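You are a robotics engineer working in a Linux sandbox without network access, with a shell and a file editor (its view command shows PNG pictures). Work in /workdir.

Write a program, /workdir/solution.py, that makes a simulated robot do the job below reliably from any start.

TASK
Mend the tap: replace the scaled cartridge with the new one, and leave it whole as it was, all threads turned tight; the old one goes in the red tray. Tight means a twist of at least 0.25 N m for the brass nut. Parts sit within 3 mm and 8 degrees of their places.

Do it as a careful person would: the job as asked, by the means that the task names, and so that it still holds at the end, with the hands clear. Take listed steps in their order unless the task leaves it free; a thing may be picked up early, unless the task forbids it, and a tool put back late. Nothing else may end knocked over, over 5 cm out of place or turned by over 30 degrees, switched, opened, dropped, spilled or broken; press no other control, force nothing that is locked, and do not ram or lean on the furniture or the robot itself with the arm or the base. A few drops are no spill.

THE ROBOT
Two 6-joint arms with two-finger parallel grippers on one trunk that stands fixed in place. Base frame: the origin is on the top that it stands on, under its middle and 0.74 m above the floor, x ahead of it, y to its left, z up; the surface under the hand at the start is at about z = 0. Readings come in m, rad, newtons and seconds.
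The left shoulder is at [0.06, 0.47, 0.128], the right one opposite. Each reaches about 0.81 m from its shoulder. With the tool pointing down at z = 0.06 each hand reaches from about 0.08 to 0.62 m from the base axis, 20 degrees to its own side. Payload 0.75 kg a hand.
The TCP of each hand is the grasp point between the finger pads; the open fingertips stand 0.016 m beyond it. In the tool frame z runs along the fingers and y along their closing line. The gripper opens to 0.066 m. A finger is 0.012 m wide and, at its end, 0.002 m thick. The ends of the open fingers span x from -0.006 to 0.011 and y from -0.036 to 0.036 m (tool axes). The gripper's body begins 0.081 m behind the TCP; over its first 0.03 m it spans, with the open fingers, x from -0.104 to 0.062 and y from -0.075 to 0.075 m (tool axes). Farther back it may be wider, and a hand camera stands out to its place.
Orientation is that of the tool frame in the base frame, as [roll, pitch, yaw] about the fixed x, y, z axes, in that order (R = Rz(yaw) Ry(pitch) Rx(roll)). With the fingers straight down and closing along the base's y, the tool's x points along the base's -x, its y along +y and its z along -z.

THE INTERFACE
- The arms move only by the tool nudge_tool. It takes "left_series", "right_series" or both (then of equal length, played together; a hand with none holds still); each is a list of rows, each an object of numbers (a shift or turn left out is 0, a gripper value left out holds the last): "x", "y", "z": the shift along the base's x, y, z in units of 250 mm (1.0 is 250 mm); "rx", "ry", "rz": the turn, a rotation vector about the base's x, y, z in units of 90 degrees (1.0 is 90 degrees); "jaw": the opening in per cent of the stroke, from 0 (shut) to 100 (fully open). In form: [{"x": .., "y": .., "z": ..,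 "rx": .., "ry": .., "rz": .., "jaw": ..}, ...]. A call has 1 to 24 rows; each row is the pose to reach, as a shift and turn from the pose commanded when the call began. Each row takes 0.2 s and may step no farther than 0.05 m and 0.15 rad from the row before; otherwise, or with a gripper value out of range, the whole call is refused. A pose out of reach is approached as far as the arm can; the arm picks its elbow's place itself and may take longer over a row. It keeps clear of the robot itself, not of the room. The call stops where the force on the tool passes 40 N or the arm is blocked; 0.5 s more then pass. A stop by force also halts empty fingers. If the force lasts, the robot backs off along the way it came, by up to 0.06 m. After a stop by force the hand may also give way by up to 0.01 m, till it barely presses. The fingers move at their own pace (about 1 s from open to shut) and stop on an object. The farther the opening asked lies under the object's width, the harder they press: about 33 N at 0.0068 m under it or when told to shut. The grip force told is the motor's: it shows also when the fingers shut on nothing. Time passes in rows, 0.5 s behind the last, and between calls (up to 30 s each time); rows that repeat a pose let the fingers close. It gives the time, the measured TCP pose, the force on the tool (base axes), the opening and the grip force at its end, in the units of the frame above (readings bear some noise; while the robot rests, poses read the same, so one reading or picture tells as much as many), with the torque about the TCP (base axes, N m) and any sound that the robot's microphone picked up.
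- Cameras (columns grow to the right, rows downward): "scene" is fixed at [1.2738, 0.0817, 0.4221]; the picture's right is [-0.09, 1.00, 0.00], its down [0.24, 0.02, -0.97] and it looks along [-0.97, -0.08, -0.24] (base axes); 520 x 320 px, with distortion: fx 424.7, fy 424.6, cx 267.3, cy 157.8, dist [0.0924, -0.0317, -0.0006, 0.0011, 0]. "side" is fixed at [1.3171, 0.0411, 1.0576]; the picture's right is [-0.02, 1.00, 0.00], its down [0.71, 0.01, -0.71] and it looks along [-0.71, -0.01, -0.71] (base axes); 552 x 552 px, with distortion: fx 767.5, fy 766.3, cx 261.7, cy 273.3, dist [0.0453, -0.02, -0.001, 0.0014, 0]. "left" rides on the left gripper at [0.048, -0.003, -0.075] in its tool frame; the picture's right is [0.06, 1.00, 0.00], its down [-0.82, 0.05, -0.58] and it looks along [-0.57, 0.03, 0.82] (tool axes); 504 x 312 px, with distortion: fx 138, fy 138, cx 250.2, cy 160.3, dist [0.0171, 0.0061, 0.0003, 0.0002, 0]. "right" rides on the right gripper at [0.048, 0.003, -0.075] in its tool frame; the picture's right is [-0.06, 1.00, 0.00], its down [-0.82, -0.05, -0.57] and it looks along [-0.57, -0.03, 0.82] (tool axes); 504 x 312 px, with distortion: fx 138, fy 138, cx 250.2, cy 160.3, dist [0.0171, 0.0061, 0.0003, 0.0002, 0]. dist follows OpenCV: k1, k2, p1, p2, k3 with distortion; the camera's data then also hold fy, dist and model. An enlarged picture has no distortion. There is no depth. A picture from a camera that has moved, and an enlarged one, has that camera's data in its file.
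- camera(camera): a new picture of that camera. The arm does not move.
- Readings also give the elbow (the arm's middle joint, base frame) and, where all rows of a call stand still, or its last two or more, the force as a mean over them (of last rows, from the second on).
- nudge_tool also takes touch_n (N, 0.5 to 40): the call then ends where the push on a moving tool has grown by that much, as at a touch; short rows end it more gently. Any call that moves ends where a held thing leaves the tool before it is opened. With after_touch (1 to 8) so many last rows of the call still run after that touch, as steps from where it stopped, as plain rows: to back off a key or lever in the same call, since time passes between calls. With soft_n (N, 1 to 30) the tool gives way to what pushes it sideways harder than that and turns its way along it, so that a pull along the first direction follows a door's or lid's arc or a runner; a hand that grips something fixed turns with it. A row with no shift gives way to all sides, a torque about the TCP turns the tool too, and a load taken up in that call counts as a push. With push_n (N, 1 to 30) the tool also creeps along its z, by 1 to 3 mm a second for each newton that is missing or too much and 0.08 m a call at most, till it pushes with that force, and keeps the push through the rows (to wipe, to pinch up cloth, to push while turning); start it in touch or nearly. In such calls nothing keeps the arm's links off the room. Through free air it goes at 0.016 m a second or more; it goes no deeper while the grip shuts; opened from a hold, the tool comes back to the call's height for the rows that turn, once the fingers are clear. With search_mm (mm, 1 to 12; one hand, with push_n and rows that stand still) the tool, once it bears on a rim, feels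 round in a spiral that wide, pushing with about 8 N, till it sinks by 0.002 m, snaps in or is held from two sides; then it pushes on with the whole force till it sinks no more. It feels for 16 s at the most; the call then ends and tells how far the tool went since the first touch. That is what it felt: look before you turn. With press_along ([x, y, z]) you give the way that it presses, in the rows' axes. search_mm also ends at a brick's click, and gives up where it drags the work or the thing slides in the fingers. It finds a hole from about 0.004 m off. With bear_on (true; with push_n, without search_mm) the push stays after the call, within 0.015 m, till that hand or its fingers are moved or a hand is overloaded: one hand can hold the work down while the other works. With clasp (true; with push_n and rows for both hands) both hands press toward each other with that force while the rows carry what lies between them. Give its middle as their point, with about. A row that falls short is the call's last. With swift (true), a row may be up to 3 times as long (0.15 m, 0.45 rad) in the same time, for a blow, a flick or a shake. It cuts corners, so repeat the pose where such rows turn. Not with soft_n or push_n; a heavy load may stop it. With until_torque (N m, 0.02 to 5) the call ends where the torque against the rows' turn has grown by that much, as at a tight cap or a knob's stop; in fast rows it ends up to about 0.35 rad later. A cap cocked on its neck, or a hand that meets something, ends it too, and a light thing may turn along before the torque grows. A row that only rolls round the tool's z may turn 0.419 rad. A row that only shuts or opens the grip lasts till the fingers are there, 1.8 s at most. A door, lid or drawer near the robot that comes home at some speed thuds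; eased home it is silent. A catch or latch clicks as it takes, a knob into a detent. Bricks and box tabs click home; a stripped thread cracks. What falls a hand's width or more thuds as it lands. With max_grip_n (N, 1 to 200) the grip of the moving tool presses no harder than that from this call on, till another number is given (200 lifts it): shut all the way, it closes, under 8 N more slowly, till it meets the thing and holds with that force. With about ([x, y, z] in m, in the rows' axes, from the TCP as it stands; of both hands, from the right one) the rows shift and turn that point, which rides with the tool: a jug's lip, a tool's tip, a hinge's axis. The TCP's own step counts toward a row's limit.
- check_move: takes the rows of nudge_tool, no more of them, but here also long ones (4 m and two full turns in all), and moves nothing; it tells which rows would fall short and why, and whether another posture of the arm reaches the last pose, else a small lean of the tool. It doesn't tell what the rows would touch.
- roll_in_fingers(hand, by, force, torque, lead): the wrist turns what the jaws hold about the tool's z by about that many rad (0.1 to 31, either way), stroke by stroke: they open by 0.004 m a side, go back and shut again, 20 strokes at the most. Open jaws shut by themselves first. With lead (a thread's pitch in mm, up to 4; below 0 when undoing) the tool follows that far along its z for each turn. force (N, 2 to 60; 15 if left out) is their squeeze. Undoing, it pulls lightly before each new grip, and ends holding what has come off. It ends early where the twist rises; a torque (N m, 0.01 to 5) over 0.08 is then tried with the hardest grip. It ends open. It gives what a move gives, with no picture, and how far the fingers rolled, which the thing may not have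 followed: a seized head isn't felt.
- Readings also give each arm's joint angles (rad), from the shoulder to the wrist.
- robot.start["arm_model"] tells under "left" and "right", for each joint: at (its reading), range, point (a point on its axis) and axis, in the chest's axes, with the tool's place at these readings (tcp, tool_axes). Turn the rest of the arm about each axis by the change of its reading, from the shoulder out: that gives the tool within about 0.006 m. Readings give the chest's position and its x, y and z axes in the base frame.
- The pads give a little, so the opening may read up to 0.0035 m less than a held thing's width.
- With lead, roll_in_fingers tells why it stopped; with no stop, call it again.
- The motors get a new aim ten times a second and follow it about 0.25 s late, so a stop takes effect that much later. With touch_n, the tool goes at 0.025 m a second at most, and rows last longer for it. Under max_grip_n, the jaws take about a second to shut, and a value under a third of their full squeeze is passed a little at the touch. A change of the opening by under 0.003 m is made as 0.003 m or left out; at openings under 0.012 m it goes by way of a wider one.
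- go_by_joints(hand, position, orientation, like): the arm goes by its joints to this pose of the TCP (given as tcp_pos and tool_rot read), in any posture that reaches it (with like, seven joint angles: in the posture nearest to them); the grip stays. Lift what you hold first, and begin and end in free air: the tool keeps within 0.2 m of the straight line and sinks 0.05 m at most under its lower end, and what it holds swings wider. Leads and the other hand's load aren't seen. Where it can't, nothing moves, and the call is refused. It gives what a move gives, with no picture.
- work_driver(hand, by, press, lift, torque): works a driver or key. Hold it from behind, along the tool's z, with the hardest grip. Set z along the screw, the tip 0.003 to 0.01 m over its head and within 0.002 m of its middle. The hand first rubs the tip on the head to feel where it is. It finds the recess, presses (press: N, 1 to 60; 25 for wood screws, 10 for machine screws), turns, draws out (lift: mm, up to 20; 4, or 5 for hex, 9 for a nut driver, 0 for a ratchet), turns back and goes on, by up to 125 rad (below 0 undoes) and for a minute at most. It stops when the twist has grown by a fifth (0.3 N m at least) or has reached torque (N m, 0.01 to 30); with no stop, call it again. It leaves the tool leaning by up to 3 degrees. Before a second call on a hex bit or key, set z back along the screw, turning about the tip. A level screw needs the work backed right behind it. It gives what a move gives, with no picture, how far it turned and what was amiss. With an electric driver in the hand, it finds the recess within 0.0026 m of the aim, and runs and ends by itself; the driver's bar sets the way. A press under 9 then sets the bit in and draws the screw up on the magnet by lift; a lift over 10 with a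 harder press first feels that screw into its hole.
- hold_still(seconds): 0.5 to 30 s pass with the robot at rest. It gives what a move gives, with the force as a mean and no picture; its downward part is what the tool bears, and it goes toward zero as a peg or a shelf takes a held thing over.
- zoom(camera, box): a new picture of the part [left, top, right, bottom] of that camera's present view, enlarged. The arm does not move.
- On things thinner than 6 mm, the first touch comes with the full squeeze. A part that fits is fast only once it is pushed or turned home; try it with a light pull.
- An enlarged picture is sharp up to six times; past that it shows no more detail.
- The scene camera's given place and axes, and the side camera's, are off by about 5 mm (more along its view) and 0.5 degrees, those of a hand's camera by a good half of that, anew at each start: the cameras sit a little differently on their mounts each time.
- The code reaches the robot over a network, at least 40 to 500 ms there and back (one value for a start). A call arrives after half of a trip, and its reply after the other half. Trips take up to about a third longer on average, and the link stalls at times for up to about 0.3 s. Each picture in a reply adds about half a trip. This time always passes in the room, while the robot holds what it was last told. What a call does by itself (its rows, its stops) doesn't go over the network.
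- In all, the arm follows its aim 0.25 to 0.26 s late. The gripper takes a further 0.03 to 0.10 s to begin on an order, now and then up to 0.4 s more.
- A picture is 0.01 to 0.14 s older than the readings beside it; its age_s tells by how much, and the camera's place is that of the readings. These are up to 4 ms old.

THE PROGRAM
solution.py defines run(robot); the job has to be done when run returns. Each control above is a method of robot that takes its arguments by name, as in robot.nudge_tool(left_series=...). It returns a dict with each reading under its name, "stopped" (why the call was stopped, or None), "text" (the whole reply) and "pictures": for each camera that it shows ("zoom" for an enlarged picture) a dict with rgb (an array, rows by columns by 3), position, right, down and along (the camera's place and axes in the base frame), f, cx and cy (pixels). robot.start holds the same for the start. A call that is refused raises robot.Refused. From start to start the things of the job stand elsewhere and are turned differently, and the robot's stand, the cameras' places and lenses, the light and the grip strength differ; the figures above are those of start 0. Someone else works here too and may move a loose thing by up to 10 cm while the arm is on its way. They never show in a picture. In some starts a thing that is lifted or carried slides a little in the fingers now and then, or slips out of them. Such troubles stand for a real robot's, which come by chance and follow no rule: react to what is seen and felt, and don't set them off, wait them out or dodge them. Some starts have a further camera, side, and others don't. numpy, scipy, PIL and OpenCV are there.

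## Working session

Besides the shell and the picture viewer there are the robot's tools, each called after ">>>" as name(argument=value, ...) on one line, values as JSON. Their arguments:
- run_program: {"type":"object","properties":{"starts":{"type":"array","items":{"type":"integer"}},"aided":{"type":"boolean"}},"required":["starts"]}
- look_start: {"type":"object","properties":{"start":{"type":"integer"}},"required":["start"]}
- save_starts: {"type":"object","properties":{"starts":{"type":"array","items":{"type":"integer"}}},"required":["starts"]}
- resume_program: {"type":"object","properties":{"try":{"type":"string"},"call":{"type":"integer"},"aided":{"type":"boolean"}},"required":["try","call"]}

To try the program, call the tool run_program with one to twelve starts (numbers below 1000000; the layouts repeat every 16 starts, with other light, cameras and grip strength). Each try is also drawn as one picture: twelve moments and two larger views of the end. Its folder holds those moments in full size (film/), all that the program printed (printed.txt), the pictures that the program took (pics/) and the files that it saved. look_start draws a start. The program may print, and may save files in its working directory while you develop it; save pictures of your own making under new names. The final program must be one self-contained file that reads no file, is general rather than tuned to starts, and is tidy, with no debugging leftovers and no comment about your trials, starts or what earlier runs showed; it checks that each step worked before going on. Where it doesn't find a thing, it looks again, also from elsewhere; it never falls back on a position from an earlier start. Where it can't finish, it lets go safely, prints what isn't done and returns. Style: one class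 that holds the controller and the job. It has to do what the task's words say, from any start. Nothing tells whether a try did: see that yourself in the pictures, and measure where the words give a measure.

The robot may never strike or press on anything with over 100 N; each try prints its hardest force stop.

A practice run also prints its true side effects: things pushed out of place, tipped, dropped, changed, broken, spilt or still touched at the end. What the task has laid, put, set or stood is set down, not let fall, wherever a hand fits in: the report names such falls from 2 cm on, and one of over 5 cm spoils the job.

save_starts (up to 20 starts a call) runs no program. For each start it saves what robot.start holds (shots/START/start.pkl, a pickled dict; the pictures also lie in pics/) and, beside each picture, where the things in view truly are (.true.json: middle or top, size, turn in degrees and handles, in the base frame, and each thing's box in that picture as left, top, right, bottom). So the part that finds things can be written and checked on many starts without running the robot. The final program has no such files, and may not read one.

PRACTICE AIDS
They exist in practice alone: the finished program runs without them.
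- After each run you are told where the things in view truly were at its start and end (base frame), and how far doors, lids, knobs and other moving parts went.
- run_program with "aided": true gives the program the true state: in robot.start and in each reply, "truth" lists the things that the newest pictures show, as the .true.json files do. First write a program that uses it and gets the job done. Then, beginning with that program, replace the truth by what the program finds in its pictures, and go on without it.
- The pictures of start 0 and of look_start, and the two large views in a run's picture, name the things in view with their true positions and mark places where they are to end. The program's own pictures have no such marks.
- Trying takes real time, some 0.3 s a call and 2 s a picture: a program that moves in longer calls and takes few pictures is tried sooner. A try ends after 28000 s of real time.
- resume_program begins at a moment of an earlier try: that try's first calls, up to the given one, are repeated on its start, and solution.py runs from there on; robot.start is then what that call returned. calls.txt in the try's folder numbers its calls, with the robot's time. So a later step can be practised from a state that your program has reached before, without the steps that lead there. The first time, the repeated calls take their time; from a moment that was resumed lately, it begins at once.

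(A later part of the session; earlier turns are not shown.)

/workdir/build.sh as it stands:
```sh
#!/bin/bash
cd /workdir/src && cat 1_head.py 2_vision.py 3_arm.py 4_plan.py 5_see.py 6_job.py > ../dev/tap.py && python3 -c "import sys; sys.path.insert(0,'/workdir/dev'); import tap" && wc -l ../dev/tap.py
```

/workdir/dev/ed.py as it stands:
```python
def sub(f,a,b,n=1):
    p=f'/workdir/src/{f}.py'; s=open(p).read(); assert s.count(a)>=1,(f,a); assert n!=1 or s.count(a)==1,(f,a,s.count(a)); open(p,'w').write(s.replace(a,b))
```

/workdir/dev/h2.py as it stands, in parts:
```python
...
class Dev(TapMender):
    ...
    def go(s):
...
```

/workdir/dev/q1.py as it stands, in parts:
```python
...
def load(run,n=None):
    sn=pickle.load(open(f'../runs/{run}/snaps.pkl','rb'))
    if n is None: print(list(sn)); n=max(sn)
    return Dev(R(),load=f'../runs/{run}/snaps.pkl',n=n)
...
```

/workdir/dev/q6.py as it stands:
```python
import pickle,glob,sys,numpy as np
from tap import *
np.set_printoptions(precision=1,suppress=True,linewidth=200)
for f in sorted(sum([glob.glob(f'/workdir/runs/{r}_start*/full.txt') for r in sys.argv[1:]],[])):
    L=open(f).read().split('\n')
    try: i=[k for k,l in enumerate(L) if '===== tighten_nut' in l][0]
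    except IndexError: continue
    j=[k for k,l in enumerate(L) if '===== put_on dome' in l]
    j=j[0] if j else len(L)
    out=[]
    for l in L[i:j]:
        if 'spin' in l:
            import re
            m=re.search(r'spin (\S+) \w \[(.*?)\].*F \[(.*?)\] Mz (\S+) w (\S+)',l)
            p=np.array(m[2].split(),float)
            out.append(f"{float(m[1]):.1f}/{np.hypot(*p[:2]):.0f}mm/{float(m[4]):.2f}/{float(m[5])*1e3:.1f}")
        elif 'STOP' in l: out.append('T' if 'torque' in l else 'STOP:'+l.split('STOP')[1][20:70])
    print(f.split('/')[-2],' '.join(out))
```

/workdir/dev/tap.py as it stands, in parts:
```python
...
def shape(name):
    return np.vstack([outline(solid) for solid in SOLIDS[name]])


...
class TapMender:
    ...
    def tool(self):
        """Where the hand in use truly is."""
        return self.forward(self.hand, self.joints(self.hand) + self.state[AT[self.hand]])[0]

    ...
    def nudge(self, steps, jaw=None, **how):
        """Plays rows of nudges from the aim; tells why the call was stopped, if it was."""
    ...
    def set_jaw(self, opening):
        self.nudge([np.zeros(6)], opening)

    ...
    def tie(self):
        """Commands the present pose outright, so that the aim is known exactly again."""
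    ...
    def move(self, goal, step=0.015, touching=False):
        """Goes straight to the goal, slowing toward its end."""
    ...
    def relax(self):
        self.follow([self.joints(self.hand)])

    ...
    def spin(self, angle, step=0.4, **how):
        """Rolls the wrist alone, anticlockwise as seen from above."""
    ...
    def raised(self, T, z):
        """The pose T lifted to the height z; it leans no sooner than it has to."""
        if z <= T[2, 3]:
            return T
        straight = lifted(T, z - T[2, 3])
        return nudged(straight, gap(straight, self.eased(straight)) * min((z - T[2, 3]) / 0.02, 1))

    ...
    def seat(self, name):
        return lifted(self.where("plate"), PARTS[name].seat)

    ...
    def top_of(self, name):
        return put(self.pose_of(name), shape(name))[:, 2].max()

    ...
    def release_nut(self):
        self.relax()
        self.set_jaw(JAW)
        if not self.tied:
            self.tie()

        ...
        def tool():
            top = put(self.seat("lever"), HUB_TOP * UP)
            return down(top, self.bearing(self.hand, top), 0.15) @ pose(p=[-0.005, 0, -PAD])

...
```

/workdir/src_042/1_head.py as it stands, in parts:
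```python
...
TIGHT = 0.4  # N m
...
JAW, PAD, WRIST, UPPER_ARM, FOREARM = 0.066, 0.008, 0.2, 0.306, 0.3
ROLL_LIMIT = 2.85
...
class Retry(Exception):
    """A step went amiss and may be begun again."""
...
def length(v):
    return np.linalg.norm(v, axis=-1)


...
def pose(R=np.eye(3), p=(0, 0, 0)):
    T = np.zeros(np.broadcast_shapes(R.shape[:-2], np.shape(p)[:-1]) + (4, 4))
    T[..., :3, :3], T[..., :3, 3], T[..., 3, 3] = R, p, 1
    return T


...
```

```bash
cd /workdir/dev && grep -n "ROLL_LIMIT\|TIGHT\b" ../src/*.py && grep -n "self.spin(" ../src/*.py && python - <<'E'
from ed import sub
sub('3_arm','''        """Rolls the wrist alone, anticlockwise as seen from above."""
        calls = int(abs(angle) / step / 22) + 1
        shares = np.r_[np.linspace(0, 1, int(abs(angle) / step / calls) + 2)[1:], 1]
        for _ in range(calls):
            stop = self.nudge(np.outer(shares, np.r_[0, 0, 0, -self.aim[:3, 2] * angle / calls]), **how)
            if stop:
                return stop
        return None
''','''        """Rolls the wrist alone, anticlockwise as seen from above. It takes one call, since a stop on
        torque counts from the call's start."""
        shares = np.r_[np.linspace(0, 1, int(abs(angle) / step) + 2)[1:], 1]
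        return self.nudge(np.outer(shares, np.r_[0, 0, 0, -self.aim[:3, 2] * angle]), **how)
''')
sub('6_job','''    def release_nut(self):
        self.relax()
        self.set_jaw(JAW)
        if not self.tied:
            self.tie()
''','''    def release_nut(self):
        """Opens the fingers, and centres them again if they have wandered on the nut."""
        self.relax()
        self.set_jaw(JAW)
        if not self.tied:
            self.tie()
        back = (self.seat("nut") - self.tool())[:3, 3] * [1, 1, 0]
        if length(back) > 0.012:
            self.move(self.raised(self.tool(), self.top_of("nut") + PAD + 0.015))
            raise Retry("the fingers slid off the nut")
        if length(back) > 0.003:
            self.move(pose(p=back) @ self.tool())
''')
sub('6_job','''            stopped = bool(self.spin(-2 * ROLL_LIMIT, 0.1 if again else 0.25, until_torque=TIGHT))
''','''            angle = 2.0 if again else 2 * ROLL_LIMIT
            stopped = bool(self.spin(-angle, angle / 22.5, until_torque=TIGHT))
''')
E
../build.sh; grep -n "^PAD\|^JAW\|^THREAD" ../src/1_head.py; grep -n -A6 "def top_of\|def seat" ../src/*.py
```

```text
../src/1_head.py:61:TIGHT = 0.4  # N m
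../src/1_head.py:68:ROLL_LIMIT = 2.85
../src/4_plan.py:114:        margin = np.minimum(spare, 0.1 * np.minimum(ROLL_LIMIT - np.abs(roll), 1.15 - lean))
../src/6_job.py:238:            self.grip_nut(-ROLL_LIMIT)
../src/6_job.py:239:            self.spin(2 * ROLL_LIMIT)
../src/6_job.py:240:            if (stroke + 1) * 2 * ROLL_LIMIT > THREAD_TURNS * TURN:
../src/6_job.py:258:            self.grip_nut(ROLL_LIMIT)
../src/6_job.py:260:            stopped = bool(self.spin(-2 * ROLL_LIMIT, 0.1 if again else 0.25, until_torque=TIGHT))
../src/6_job.py:219:        self.spin(roll - self.roll())
../src/6_job.py:239:            self.spin(2 * ROLL_LIMIT)
../src/6_job.py:260:            stopped = bool(self.spin(-2 * ROLL_LIMIT, 0.1 if again else 0.25, until_torque=TIGHT))
1874 ../dev/tap.py
22:THREAD_LENGTH, THREAD_TURNS, HUB_TOP = 0.0045, 3, 0.025
67:JAW, PAD, WRIST, UPPER_ARM, FOREARM = 0.066, 0.008, 0.2, 0.306, 0.3
../src/4_plan.py:7:    def seat(self, name):
../src/4_plan.py-8-        return lifted(self.where("plate"), PARTS[name].seat)
../src/4_plan.py-9-
../src/4_plan.py-10-    def pose_of(self, name):
../src/4_plan.py-11-        if name == self.held:
../src/4_plan.py-12-            return self.tool() @ self.hold
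../src/4_plan.py-13-        if name in PARTS:
--
../src/4_plan.py:20:    def top_of(self, name):
../src/4_plan.py-21-        return put(self.pose_of(name), shape(name))[:, 2].max()
../src/4_plan.py-22-
../src/4_plan.py-23-    def things(self, but=()):
../src/4_plan.py-24-        """The names of everything that stands on the table."""
../src/4_plan.py-25-        return [name for name in ["plate", "body", "spout", "tray", *self.on_tap, *self.loose] if name not in but]
../src/4_plan.py-26-
```

```bash
cd /workdir/dev && python - <<'E'
from ed import sub
sub('6_job','''            self.move(self.raised(self.tool(), self.top_of("nut") + PAD + 0.015))
''','')
E
../build.sh; cd .. && cat > solution.py <<'E'
import sys; sys.path.insert(0,'/workdir/dev')
from h2 import *
def run(robot): Dev(robot).go()
E
```

```text
1873 ../dev/tap.py
```

>>> run_program(starts=[300,310,202,208,213,228,325,326], aided=true)

```text
start 300: the program ran to its end; ended at 733 s after 477 calls; force stops 0; side effects: none; picture: runs/053_start300/film.png
truly, at the start (base frame, m): new cartridge middle [0.331, 0.147, 0.039], turned 65.0 degrees; cover dome middle [0.453, -0.092, 0.104], turned 135.0 degrees; tap lever middle [0.427, -0.066, 0.14], turned 135.0 degrees; red tray top [0.559, -0.233, 0.012], turned 135.0 degrees; tap leaflet middle [0.196, -0.211, 0.133], turned 140.0 degrees; tap body middle [0.433, -0.072, 0.054], turned 135.0 degrees; blue work mat middle [0.445, -0.078, 0.004], turned 135.0 degrees; red tray middle [0.559, -0.233, 0.018], turned 135.0 degrees
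truly, at the end (base frame, m): new cartridge middle [0.453, -0.093, 0.105], turned 135.0 degrees; cover dome middle [0.453, -0.093, 0.104], turned 135.0 degrees; tap lever middle [0.428, -0.066, 0.14], turned 133.0 degrees; scaled cartridge middle [0.555, -0.241, 0.043], turned 105.0 degrees; red tray top [0.559, -0.233, 0.012], turned 135.0 degrees; tap leaflet middle [0.196, -0.211, 0.133], turned 140.0 degrees; charcoal towel middle [0.089, -0.709, 0.408], its own corners [[0.239, -0.838, 0.268], [-0.034, -0.573, 0.265], [-0.056, -0.581, 0.271], [0.202, -0.849, 0.265]], 9% lying open; yellow t-shirt middle [0.348, -0.652, 0.036], its own corners (two of the hem, then the upper outer ends) [[0.398, -0.581, 0.006], [0.357, -0.649, 0.005], [0.244, -0.616, 0.005], [0.441, -0.664, 0.005]], the middle of its top edge [0.265, -0.696, 0.006], 20% lying open; tap body middle [0.433, -0.073, 0.054], turned 135.0 degrees; washing tub middle [0.342, -0.645, 0.043], turned 135.0 degrees; red tray middle [0.559, -0.233, 0.018], turned 135.0 degrees
the new cartridge sits too high
The tap is mended.
[477 732s] end; cpu 44 s

start 310: the program ran to its end; ended at 639 s after 424 calls; force stops 0; side effects: none; picture: runs/053_start310/film.png
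truly, at the start (base frame, m): new cartridge middle [0.426, 0.054, 0.039], turned 103.0 degrees; cover dome middle [0.262, -0.099, 0.104], turned 45.0 degrees; tap lever middle [0.287, -0.073, 0.14], turned 45.0 degrees; red tray top [0.12, -0.205, 0.012], turned 45.0 degrees; tap body middle [0.281, -0.079, 0.054], turned 45.0 degrees; blue work mat middle [0.276, -0.092, 0.004], turned 45.0 degrees; folded t-shirt middle [0.361, 0.675, 0.036], turned 46.0 degrees; red tray middle [0.12, -0.205, 0.018], turned 45.0 degrees; folded t-shirt middle [0.365, 0.667, 0.015], turned 44.0 degrees; pile board middle [0.366, 0.666, 0.003], turned 45.0 degrees; tap leaflet middle [0.21, 0.204, 0.133], turned 36.0 degrees
truly, at the end (base frame, m): new cartridge middle [0.262, -0.099, 0.105], turned -134.0 degrees; cover dome middle [0.263, -0.098, 0.104], turned 45.0 degrees; tap lever middle [0.288, -0.073, 0.14], turned 45.0 degrees; scaled cartridge middle [0.123, -0.21, 0.043], turned 75.0 degrees; red tray top [0.12, -0.205, 0.012], turned 45.0 degrees; tap leaflet middle [0.21, 0.204, 0.133], turned 36.0 degrees; red tray middle [0.12, -0.205, 0.018], turned 45.0 degrees; tap body middle [0.282, -0.078, 0.054], turned 45.0 degrees; blue work mat middle [0.276, -0.092, 0.004], turned 45.0 degrees; folded t-shirt middle [0.361, 0.675, 0.036], turned 46.0 degrees
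the new cartridge sits too high
The tap is mended.
[424 639s] end; cpu 40 s

start 202: the program ran to its end; ended at 676 s after 425 calls; force stops 0; side effects: none; picture: runs/053_start202/film.png
truly, at the start (base frame, m): new cartridge middle [0.331, 0.025, 0.039], turned -37.0 degrees; cover dome middle [0.453, -0.092, 0.104], turned 135.0 degrees; tap lever middle [0.427, -0.066, 0.14], turned 135.0 degrees; red tray top [0.559, -0.233, 0.012], turned 135.0 degrees; tap leaflet middle [0.206, -0.248, 0.133], turned 131.0 degrees; tap body middle [0.433, -0.072, 0.054], turned 135.0 degrees; blue work mat middle [0.445, -0.078, 0.004], turned 135.0 degrees; red tray middle [0.559, -0.233, 0.018], turned 135.0 degrees
truly, at the end (base frame, m): new cartridge middle [0.452, -0.092, 0.105], turned -45.0 degrees; cover dome middle [0.453, -0.092, 0.104], turned 138.0 degrees; tap lever middle [0.427, -0.067, 0.14], turned 136.0 degrees; scaled cartridge middle [0.551, -0.243, 0.043], turned 105.0 degrees; red tray top [0.559, -0.233, 0.012], turned 135.0 degrees; tap leaflet middle [0.206, -0.248, 0.133], turned 131.0 degrees; charcoal towel middle [0.089, -0.709, 0.408], its own corners [[0.239, -0.838, 0.268], [-0.034, -0.573, 0.265], [-0.056, -0.581, 0.271], [0.202, -0.849, 0.265]], 9% lying open; yellow t-shirt middle [0.348, -0.652, 0.036], its own corners (two of the hem, then the upper outer ends) [[0.398, -0.581, 0.006], [0.357, -0.649, 0.005], [0.244, -0.616, 0.005], [0.441, -0.664, 0.005]], the middle of its top edge [0.265, -0.696, 0.006], 20% lying open; tap body middle [0.433, -0.072, 0.054], turned 135.0 degrees; washing tub middle [0.342, -0.645, 0.043], turned 135.0 degrees; red tray middle [0.559, -0.233, 0.018], turned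 135.0 degrees
The tap is mended.
[425 676s] end; cpu 43 s

start 208: the program ran to its end; ended at 725 s after 428 calls; force stops 0; side effects: none; picture: runs/053_start208/film.png
truly, at the start (base frame, m): new cartridge middle [0.331, 0.107, 0.039], turned 154.0 degrees; cover dome middle [0.453, -0.092, 0.104], turned 135.0 degrees; tap lever middle [0.427, -0.066, 0.14], turned 135.0 degrees; red tray top [0.559, -0.233, 0.012], turned 135.0 degrees; tap leaflet middle [0.196, -0.208, 0.133], turned 148.0 degrees; tap body middle [0.433, -0.072, 0.054], turned 135.0 degrees; blue work mat middle [0.445, -0.078, 0.004], turned 135.0 degrees; red tray middle [0.559, -0.233, 0.018], turned 135.0 degrees
truly, at the end (base frame, m): new cartridge middle [0.453, -0.092, 0.105], turned 136.0 degrees; cover dome middle [0.453, -0.092, 0.104], turned 135.0 degrees; tap lever middle [0.427, -0.066, 0.14], turned 134.0 degrees; scaled cartridge middle [0.554, -0.241, 0.043], turned 105.0 degrees; red tray top [0.559, -0.233, 0.012], turned 135.0 degrees; tap leaflet middle [0.196, -0.208, 0.133], turned 148.0 degrees; charcoal towel middle [0.089, -0.709, 0.408], its own corners [[0.239, -0.838, 0.268], [-0.034, -0.573, 0.265], [-0.055, -0.581, 0.271], [0.202, -0.849, 0.265]], 9% lying open; yellow t-shirt middle [0.348, -0.652, 0.036], its own corners (two of the hem, then the upper outer ends) [[0.398, -0.581, 0.006], [0.357, -0.649, 0.005], [0.244, -0.616, 0.005], [0.441, -0.664, 0.005]], the middle of its top edge [0.265, -0.696, 0.006], 20% lying open; washing tub middle [0.342, -0.645, 0.043], turned 135.0 degrees; tap body middle [0.433, -0.072, 0.054], turned 135.0 degrees; red tray middle [0.559, -0.233, 0.018], turned 135.0 degrees
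the lever isn't where it was
The tap is mended.
[428 725s] end; cpu 48 s

start 213: the program ran to its end; ended at 606 s after 387 calls; force stops 0; side effects: none; picture: runs/053_start213/film.png
truly, at the start (base frame, m): new cartridge middle [0.356, 0.052, 0.039], turned 97.0 degrees; cover dome middle [0.262, -0.099, 0.104], turned 45.0 degrees; tap lever middle [0.287, -0.073, 0.14], turned 45.0 degrees; red tray top [0.12, -0.205, 0.012], turned 45.0 degrees; folded t-shirt middle [0.361, 0.675, 0.036], turned 46.0 degrees; folded t-shirt middle [0.365, 0.667, 0.015], turned 44.0 degrees; pile board middle [0.366, 0.666, 0.003], turned 45.0 degrees; tap body middle [0.281, -0.079, 0.054], turned 45.0 degrees; blue work mat middle [0.276, -0.092, 0.004], turned 45.0 degrees; red tray middle [0.12, -0.205, 0.018], turned 45.0 degrees; tap leaflet middle [0.226, 0.195, 0.133], turned 49.0 degrees
truly, at the end (base frame, m): new cartridge middle [0.262, -0.099, 0.105], turned 45.0 degrees; cover dome middle [0.262, -0.1, 0.104], turned 45.0 degrees; tap lever middle [0.287, -0.074, 0.14], turned 45.0 degrees; scaled cartridge middle [0.123, -0.21, 0.043], turned 75.0 degrees; red tray top [0.12, -0.205, 0.012], turned 45.0 degrees; tap leaflet middle [0.226, 0.195, 0.133], turned 49.0 degrees; red tray middle [0.12, -0.205, 0.018], turned 45.0 degrees; tap body middle [0.282, -0.08, 0.054], turned 45.0 degrees; blue work mat middle [0.276, -0.092, 0.004], turned 45.0 degrees; folded t-shirt middle [0.361, 0.675, 0.036], turned 46.0 degrees
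The tap is mended.
[387 606s] end; cpu 37 s

start 228: the program ran to its end; ended at 631 s after 397 calls; force stops 0; side effects: none; picture: runs/053_start228/film.png
truly, at the start (base frame, m): new cartridge middle [0.303, -0.01, 0.039], turned 111.0 degrees; cover dome middle [0.453, -0.092, 0.104], turned 135.0 degrees; tap lever middle [0.427, -0.066, 0.14], turned 135.0 degrees; red tray top [0.559, -0.233, 0.012], turned 135.0 degrees; tap leaflet middle [0.179, -0.222, 0.133], turned 132.0 degrees; tap body middle [0.433, -0.072, 0.054], turned 135.0 degrees; blue work mat middle [0.445, -0.078, 0.004], turned 135.0 degrees; red tray middle [0.559, -0.233, 0.018], turned 135.0 degrees
truly, at the end (base frame, m): new cartridge middle [0.452, -0.093, 0.105], turned 134.0 degrees; cover dome middle [0.452, -0.093, 0.104], turned 135.0 degrees; tap lever middle [0.427, -0.067, 0.14], turned 134.0 degrees; scaled cartridge middle [0.552, -0.243, 0.043], turned 105.0 degrees; red tray top [0.559, -0.234, 0.012], turned 135.0 degrees; tap leaflet middle [0.179, -0.222, 0.133], turned 132.0 degrees; charcoal towel middle [0.089, -0.709, 0.408], its own corners [[0.239, -0.838, 0.268], [-0.034, -0.573, 0.265], [-0.056, -0.581, 0.271], [0.202, -0.849, 0.265]], 9% lying open; yellow t-shirt middle [0.348, -0.652, 0.036], its own corners (two of the hem, then the upper outer ends) [[0.398, -0.581, 0.006], [0.357, -0.649, 0.005], [0.244, -0.616, 0.005], [0.441, -0.664, 0.005]], the middle of its top edge [0.265, -0.696, 0.006], 20% lying open; tap body middle [0.433, -0.073, 0.054], turned 135.0 degrees; washing tub middle [0.342, -0.645, 0.043], turned 135.0 degrees; red tray middle [0.559, -0.234, 0.018], turned 135.0 degrees
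The tap is mended.
[397 631s] end; cpu 37 s

start 325: the program ran to its end; ended at 681 s after 392 calls; force stops 0; side effects: none; picture: runs/053_start325/film.png
truly, at the start (base frame, m): new cartridge middle [0.356, 0.052, 0.039], turned 97.0 degrees; cover dome middle [0.262, -0.099, 0.104], turned 45.0 degrees; tap lever middle [0.287, -0.073, 0.14], turned 45.0 degrees; red tray top [0.12, -0.205, 0.012], turned 45.0 degrees; folded t-shirt middle [0.361, 0.675, 0.036], turned 46.0 degrees; folded t-shirt middle [0.365, 0.667, 0.015], turned 44.0 degrees; tap body middle [0.281, -0.079, 0.054], turned 45.0 degrees; red tray middle [0.12, -0.205, 0.018], turned 45.0 degrees; pile board middle [0.366, 0.666, 0.003], turned 45.0 degrees; blue work mat middle [0.276, -0.092, 0.004], turned 45.0 degrees; tap leaflet middle [0.226, 0.195, 0.133], turned 49.0 degrees
truly, at the end (base frame, m): new cartridge middle [0.264, -0.098, 0.105], turned 46.0 degrees; cover dome middle [0.264, -0.098, 0.104], turned 47.0 degrees; tap lever middle [0.289, -0.072, 0.14], turned 47.0 degrees; scaled cartridge middle [0.126, -0.21, 0.043], turned 76.0 degrees; red tray top [0.121, -0.205, 0.012], turned 45.0 degrees; tap leaflet middle [0.226, 0.195, 0.133], turned 49.0 degrees; red tray middle [0.121, -0.205, 0.018], turned 45.0 degrees; tap body middle [0.283, -0.079, 0.054], turned 46.0 degrees; blue work mat middle [0.276, -0.092, 0.004], turned 45.0 degrees; folded t-shirt middle [0.361, 0.675, 0.036], turned 46.0 degrees
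The tap is mended.
[392 681s] end; cpu 43 s

start 326: the program ran to its end; ended at 701 s after 442 calls; force stops 0; side effects: none; picture: runs/053_start326/film.png
truly, at the start (base frame, m): new cartridge middle [0.426, 0.054, 0.039], turned 103.0 degrees; cover dome middle [0.262, -0.099, 0.104], turned 45.0 degrees; tap lever middle [0.287, -0.073, 0.14], turned 45.0 degrees; red tray top [0.12, -0.205, 0.012], turned 45.0 degrees; tap body middle [0.281, -0.079, 0.054], turned 45.0 degrees; folded t-shirt middle [0.361, 0.675, 0.036], turned 46.0 degrees; folded t-shirt middle [0.365, 0.667, 0.015], turned 44.0 degrees; tap leaflet middle [0.21, 0.204, 0.133], turned 36.0 degrees; blue work mat middle [0.276, -0.092, 0.004], turned 45.0 degrees; red tray middle [0.12, -0.205, 0.018], turned 45.0 degrees; pile board middle [0.366, 0.666, 0.003], turned 45.0 degrees
truly, at the end (base frame, m): new cartridge middle [0.262, -0.099, 0.105], turned 45.0 degrees; cover dome middle [0.262, -0.099, 0.104], turned 45.0 degrees; tap lever middle [0.287, -0.074, 0.14], turned 45.0 degrees; scaled cartridge middle [0.123, -0.209, 0.043], turned 75.0 degrees; red tray top [0.12, -0.205, 0.012], turned 45.0 degrees; tap leaflet middle [0.21, 0.204, 0.133], turned 36.0 degrees; red tray middle [0.12, -0.205, 0.018], turned 45.0 degrees; tap body middle [0.282, -0.08, 0.054], turned 45.0 degrees; blue work mat middle [0.276, -0.092, 0.004], turned 45.0 degrees; folded t-shirt middle [0.361, 0.675, 0.036], turned 46.0 degrees
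the new cartridge slipped out of the fingers
The tap is mended.
[442 701s] end; cpu 50 s
```

```bash
cd /workdir/dev && python q6.py 053; cd ../runs/050_start300/pics && python - <<'E'
import glob,cv2,numpy as np,json
fs=sorted(glob.glob('*_scene.png')); print([f[:3] for f in fs])
ims=[cv2.imread(f) for f in fs]
h,w=ims[0].shape[:2]; print(h,w)
sel=list(range(0,len(fs)))
tiles=[]
for i in sel[:16]:
    t=cv2.resize(ims[i][int(h*.15):int(h*.85),int(w*.15):int(w*.75)],(360,250)); cv2.putText(t,fs[i][:3],(3,15),0,.55,(0,255,255),2); tiles.append(t)
while len(tiles)%4: tiles.append(tiles[0]*0)
cv2.imwrite('/workdir/dev/v.png',np.vstack([np.hstack(tiles[i:i+4]) for i in range(0,len(tiles),4)]))
E
```

```text
053_start202 -5.7/1mm/0.05/48.4 -5.7/0mm/0.06/48.8 -5.7/1mm/0.06/48.4 T -2.5/1mm/-0.52/48.4 T -0.1/1mm/-0.45/48.4
053_start208 -5.7/1mm/0.03/48.6 -5.7/1mm/0.09/48.6 -5.7/1mm/0.04/48.6 -5.7/1mm/0.07/48.6 T -2.1/1mm/-0.14/48.3 T -0.3/1mm/-0.30/48.3
053_start213 -5.7/0mm/0.05/48.9 -5.7/0mm/0.05/48.1 -5.7/0mm/0.02/48.9 T -3.2/2mm/-0.47/48.9 T -0.1/0mm/-0.49/48.4
053_start228 -5.7/1mm/0.05/48.8 -5.7/1mm/0.07/48.4 -5.7/2mm/0.05/48.8 T -2.2/1mm/-0.51/48.8 T -0.1/1mm/-0.49/49.5
053_start300 -5.7/1mm/0.04/48.4 -5.7/1mm/0.04/49.0 -5.7/1mm/0.04/48.5 T -2.7/1mm/-0.54/48.6 T -0.0/1mm/-0.31/48.5
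053_start310 -5.7/0mm/0.04/48.4 -5.7/1mm/0.04/48.9 -5.7/0mm/0.07/48.3 T -2.8/1mm/-0.24/48.4 T -0.2/0mm/-0.19/48.3
053_start325 -5.7/0mm/0.02/49.0 -5.7/1mm/0.06/48.3 -5.7/0mm/0.08/49.0 T -3.2/4mm/-0.66/48.0 T -0.0/0mm/-0.36/48.5
053_start326 -5.7/0mm/0.02/48.4 -5.7/0mm/0.05/49.0 -5.7/1mm/0.10/48.4 T -2.1/0mm/-0.21/48.2 T -0.2/1mm/-0.42/49.3
['000', '015', '075', '109', '136', '196', '240', '267', '310', '352', '391', '445', '490', '525', '538']
320 520
```

View /workdir/dev/v.png

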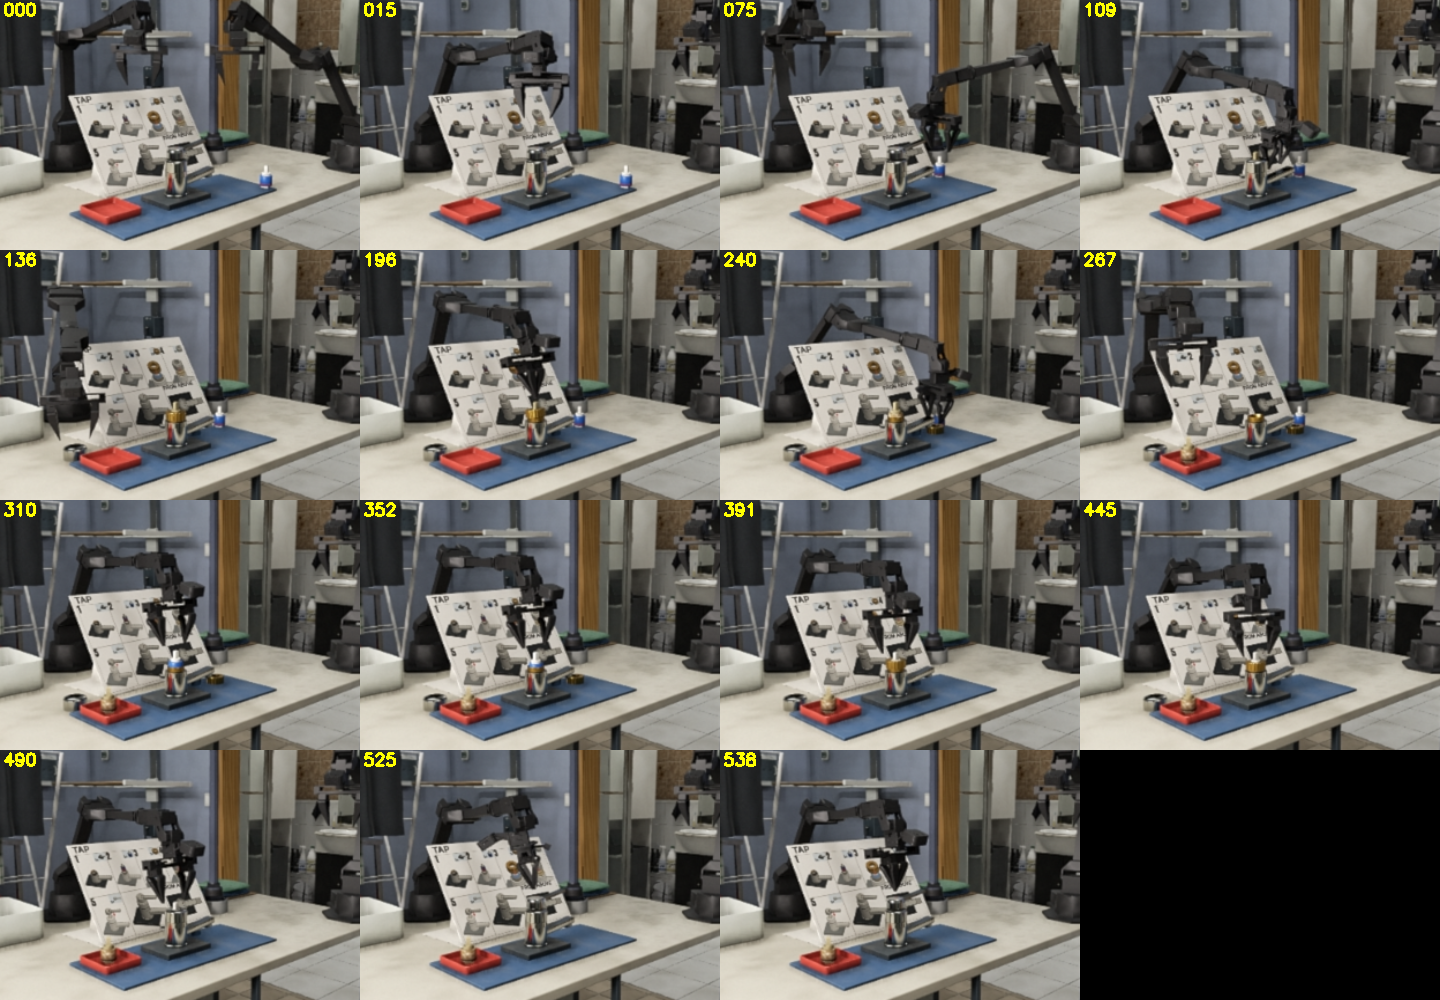

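```bash
cd /workdir/runs/050_start300/pics && python - <<'E'
import glob,cv2,numpy as np,json
fs=sorted(glob.glob('*_scene.png'))
ims=[cv2.resize(cv2.imread(f),None,fx=4,fy=4,interpolation=cv2.INTER_CUBIC) for f in fs]
# 'TAP' corner and picture 5 of the leaflet in the first frame
def px(x,y): return int((78+x*312/360)*4),int((48+y*224/250)*4)
for box in ((70,92,100,135),(90,148,135,185)):
    a=px(*box[:2]); b=px(*box[2:]); t=ims[0][a[1]:b[1],a[0]:b[0]]; out=[]
    for f,im in zip(fs,ims):
        r=cv2.matchTemplate(im[a[1]-40:b[1]+40,a[0]-40:b[0]+40],t,cv2.TM_CCOEFF_NORMED); _,m,_,l=cv2.minMaxLoc(r)
        out.append(f"{f[:3]}:({(l[0]-40)/4},{(l[1]-40)/4}){m:.2f}")
    print(' '.join(out))
E
ls | grep png | sed -n '60,130p' | tr '\n' ' '
```

```text
000:(0.0,0.0)1.00 015:(0.0,0.0)0.99 075:(0.0,0.0)1.00 109:(0.0,0.0)0.98 136:(0.25,0.25)0.61 196:(0.0,0.0)0.99 240:(0.0,0.0)0.98 267:(-0.5,0.25)0.52 310:(0.0,0.0)0.99 352:(-2.25,-0.25)0.98 391:(-2.25,-0.25)0.98 445:(-2.25,-0.25)0.97 490:(-2.25,-0.25)0.98 525:(-2.25,-0.25)0.98 538:(-2.25,-0.25)0.98
000:(0.0,0.0)1.00 015:(0.0,0.0)1.00 075:(0.0,0.0)1.00 109:(0.0,0.0)1.00 136:(0.5,0.25)0.53 196:(0.0,0.0)0.99 240:(0.0,0.0)1.00 267:(0.0,0.0)1.00 310:(0.0,0.0)0.99 352:(-2.5,-0.25)0.95 391:(-2.5,-0.25)0.95 445:(-2.5,-0.25)0.95 490:(-2.5,-0.25)0.95 525:(-2.5,-0.25)0.95 538:(-2.5,-0.25)0.95
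196_scene.png 197_side.png 202_right.png 206_right.png 209_right.png 210_zoom.png 213_right.png 214_zoom.png 215_zoom.png 218_right.png 219_zoom.png 221_right.png 222_zoom.png 227_zoom.png 231_right.png 232_zoom.png 238_right.png 239_zoom.png 240_scene.png 241_side.png 244_right.png 245_zoom.png 247_right.png 252_zoom.png 256_right.png 257_zoom.png 263_right.png 264_zoom.png 266_right.png 267_scene.png 268_side.png 271_right.png 272_zoom.png 274_right.png 275_zoom.png 281_zoom.png 285_right.png 286_zoom.png 287_zoom.png 291_right.png 292_zoom.png 308_right.png 309_zoom.png 310_scene.png 311_side.png 314_right.png 315_zoom.png 317_right.png 318_zoom.png 325_zoom.png 329_right.png 330_zoom.png 334_right.png 335_zoom.png 350_right.png 351_zoom.png 352_scene.png 353_side.png 356_right.png 357_zoom.png 359_right.png 360_zoom.png 366_zoom.png 370_right.png 371_zoom.png 374_right.png 375_zoom.png 389_right.png 390_zoom.png 391_scene.png 392_side.png 
```

```bash
cd /workdir/runs/050_start300/pics && cat 314_right.json | head -c 900; echo; python - <<'E'
import json,numpy as np,cv2
np.set_printoptions(precision=3,suppress=True)
fs=['308','314','317','329','334','350','356','359']
for f in fs:
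    j=json.load(open(f+'_right.json')); print(f,np.array(j['position']),np.array(j['along']),np.array(j['right']))
ims=[cv2.imread(f+'_right.png') for f in fs[:6]]
cv2.imwrite('/workdir/dev/v.png',np.vstack([np.hstack(ims[:3]),np.hstack(ims[3:])]))
E
awk '$1>=280 && $1<=330{printf "%s:%s:%s ", $1,$2,substr($4,1,4)} END{print ""}' ../calls.txt; cat /workdir/dev/an.py | head -40; grep -n "leant\|leaflet" /workdir/runs/053_start300/full.txt | head
```

```text
{"position": [0.4064, -0.0502, 0.2464], "right": [0.7359, 0.6759, 0.0402], "down": [0.4905, -0.5731, 0.6565], "along": [0.4667, -0.4634, -0.7533], "f": 138.0, "cx": 250.2, "cy": 160.3, "fy": 138.0, "dist": [0.0171, 0.0061, 0.0003, 0.0002, 0], "model": "radial", "age_s": 0.117}
308 [ 0.405 -0.139  0.24 ] [ 0.498  0.502 -0.707] [-0.674  0.737  0.047]
314 [ 0.406 -0.05   0.246] [ 0.467 -0.463 -0.753] [0.736 0.676 0.04 ]
317 [ 0.406 -0.047  0.23 ] [ 0.477 -0.497 -0.725] [0.736 0.676 0.02 ]
329 [ 0.408 -0.139  0.247] [ 0.498  0.502 -0.707] [-0.676  0.736  0.046]
334 [ 0.408 -0.138  0.245] [ 0.491  0.5   -0.714] [-0.676  0.735  0.05 ]
350 [ 0.406 -0.14   0.233] [ 0.504  0.506 -0.7  ] [-0.672  0.739  0.051]
356 [ 0.321 -0.055  0.134] [-0.345  0.625 -0.7  ] [-0.891 -0.452  0.036]
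359 [ 0.321 -0.051  0.12 ] [-0.345  0.624 -0.702] [-0.89  -0.455  0.032]
280:458.7:came 281:458.9:zoom 282:460.8:nudg 283:460.9:came 284:461.0:zoom 285:462.6:nudg 286:464.1:nudg 287:465.5:nudg 288:466.8:nudg 289:467.8:nudg 290:470.2:nudg 291:470.2:zoom 292:474.3:nudg 293:477.9:nudg 294:477.9:came 295:478.1:zoom 296:479.7:nudg 297:481.0:nudg 298:482.4:nudg 299:482.4:came 300:482.6:zoom 301:484.2:nudg 302:485.6:nudg 303:487.0:nudg 304:488.4:nudg 305:489.9:nudg 306:491.5:nudg 307:493.0:nudg 308:494.6:nudg 309:496.0:nudg 310:497.3:nudg 311:498.7:nudg 312:499.6:nudg 313:501.2:nudg 314:502.6:nudg 315:502.7:came 316:502.9:zoom 317:503.0:came 318:503.1:came 319:508.4:nudg 320:512.6:nudg 321:512.6:came 322:512.8:zoom 323:514.7:nudg 324:514.7:came 325:514.9:zoom 326:515.8:nudg 327:517.3:nudg 328:518.7:nudg 329:520.3:nudg 330:522.7:nudg 
# flag near misses in the logs
import re,sys,glob,numpy as np
for f in sorted(sum([glob.glob('../runs/'+a+'/full.txt') for a in sys.argv[1:]],[])):
    out=[]
    for l in open(f):
        l=l.strip(); m=re.search(r'tilt (\d+)/(\d+) err \[([^\]]*)\]',l); bad=False
        if m and 'stale' not in l:
            e=np.array(m[3].split(),float); ex='examine' in l
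            sc=re.search(r'examine \D+ ([\d.]+) spot',l)
            bad=(abs(int(m[1])-int(m[2]))>4 or np.abs(e).max()>3.5) and not (ex and float(sc[1])<.55)
            y=re.search(r'yaw (-?\d+)',l); bad|=bool(y and abs(int(y[1]))>6 and not ex)
        if 'lowered' in l: bad=int(re.search(r'calls (\d+)',l)[1])>9 or float(re.search(r'high (-?[\d.]+)',l)[1])>5.5
        if 'let go' in l: bad=int(re.search(r'tilt (\d+)',l)[1])>4
        if 'STOP' in l and 'torque' not in l or 'leant' in l or 'find_tray' in l or 'thud' in l or 'crack' in l or 'trying again' in l or 'Stopped' in l or 'Error' in l: bad=True
        if bad: out.append('   '+l[:135])
    print(f.split('/')[2]); print('\n'.join(out))
2:[0 0s] leaflet err [-4.   2.7] -0.9
28:[63 113s] leaflet err [-2.4  3.4] -0.7
126:[464 708s] leaflet err [-4.9  4.7] -0.4
130:[475 725s] leaflet err [-0.4 19.9] -3.9
```

View /workdir/dev/v.png

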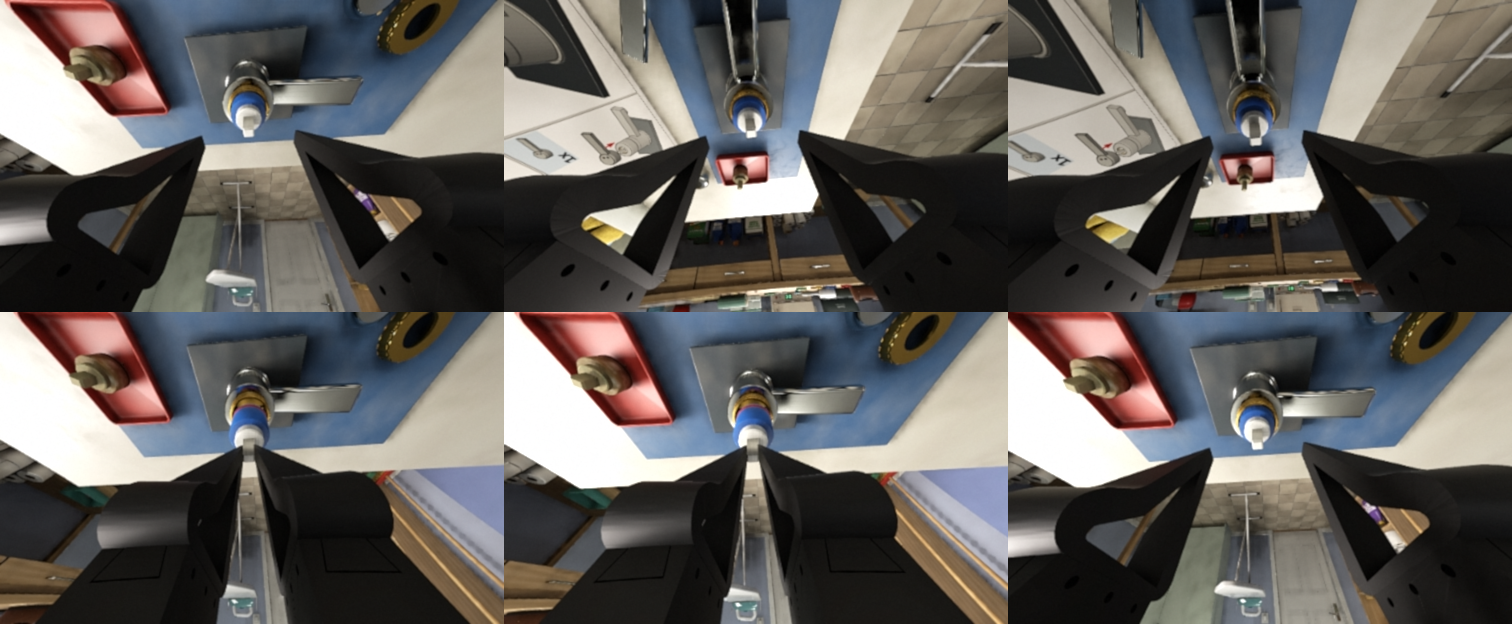

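```bash
cd /workdir && ./build.sh && cp dev/tap.py solution.py && cp dev/tap.py dev/tap_054.py && rm -rf src_054 && cp -r src src_054
```

```text
1873 ../dev/tap.py
```

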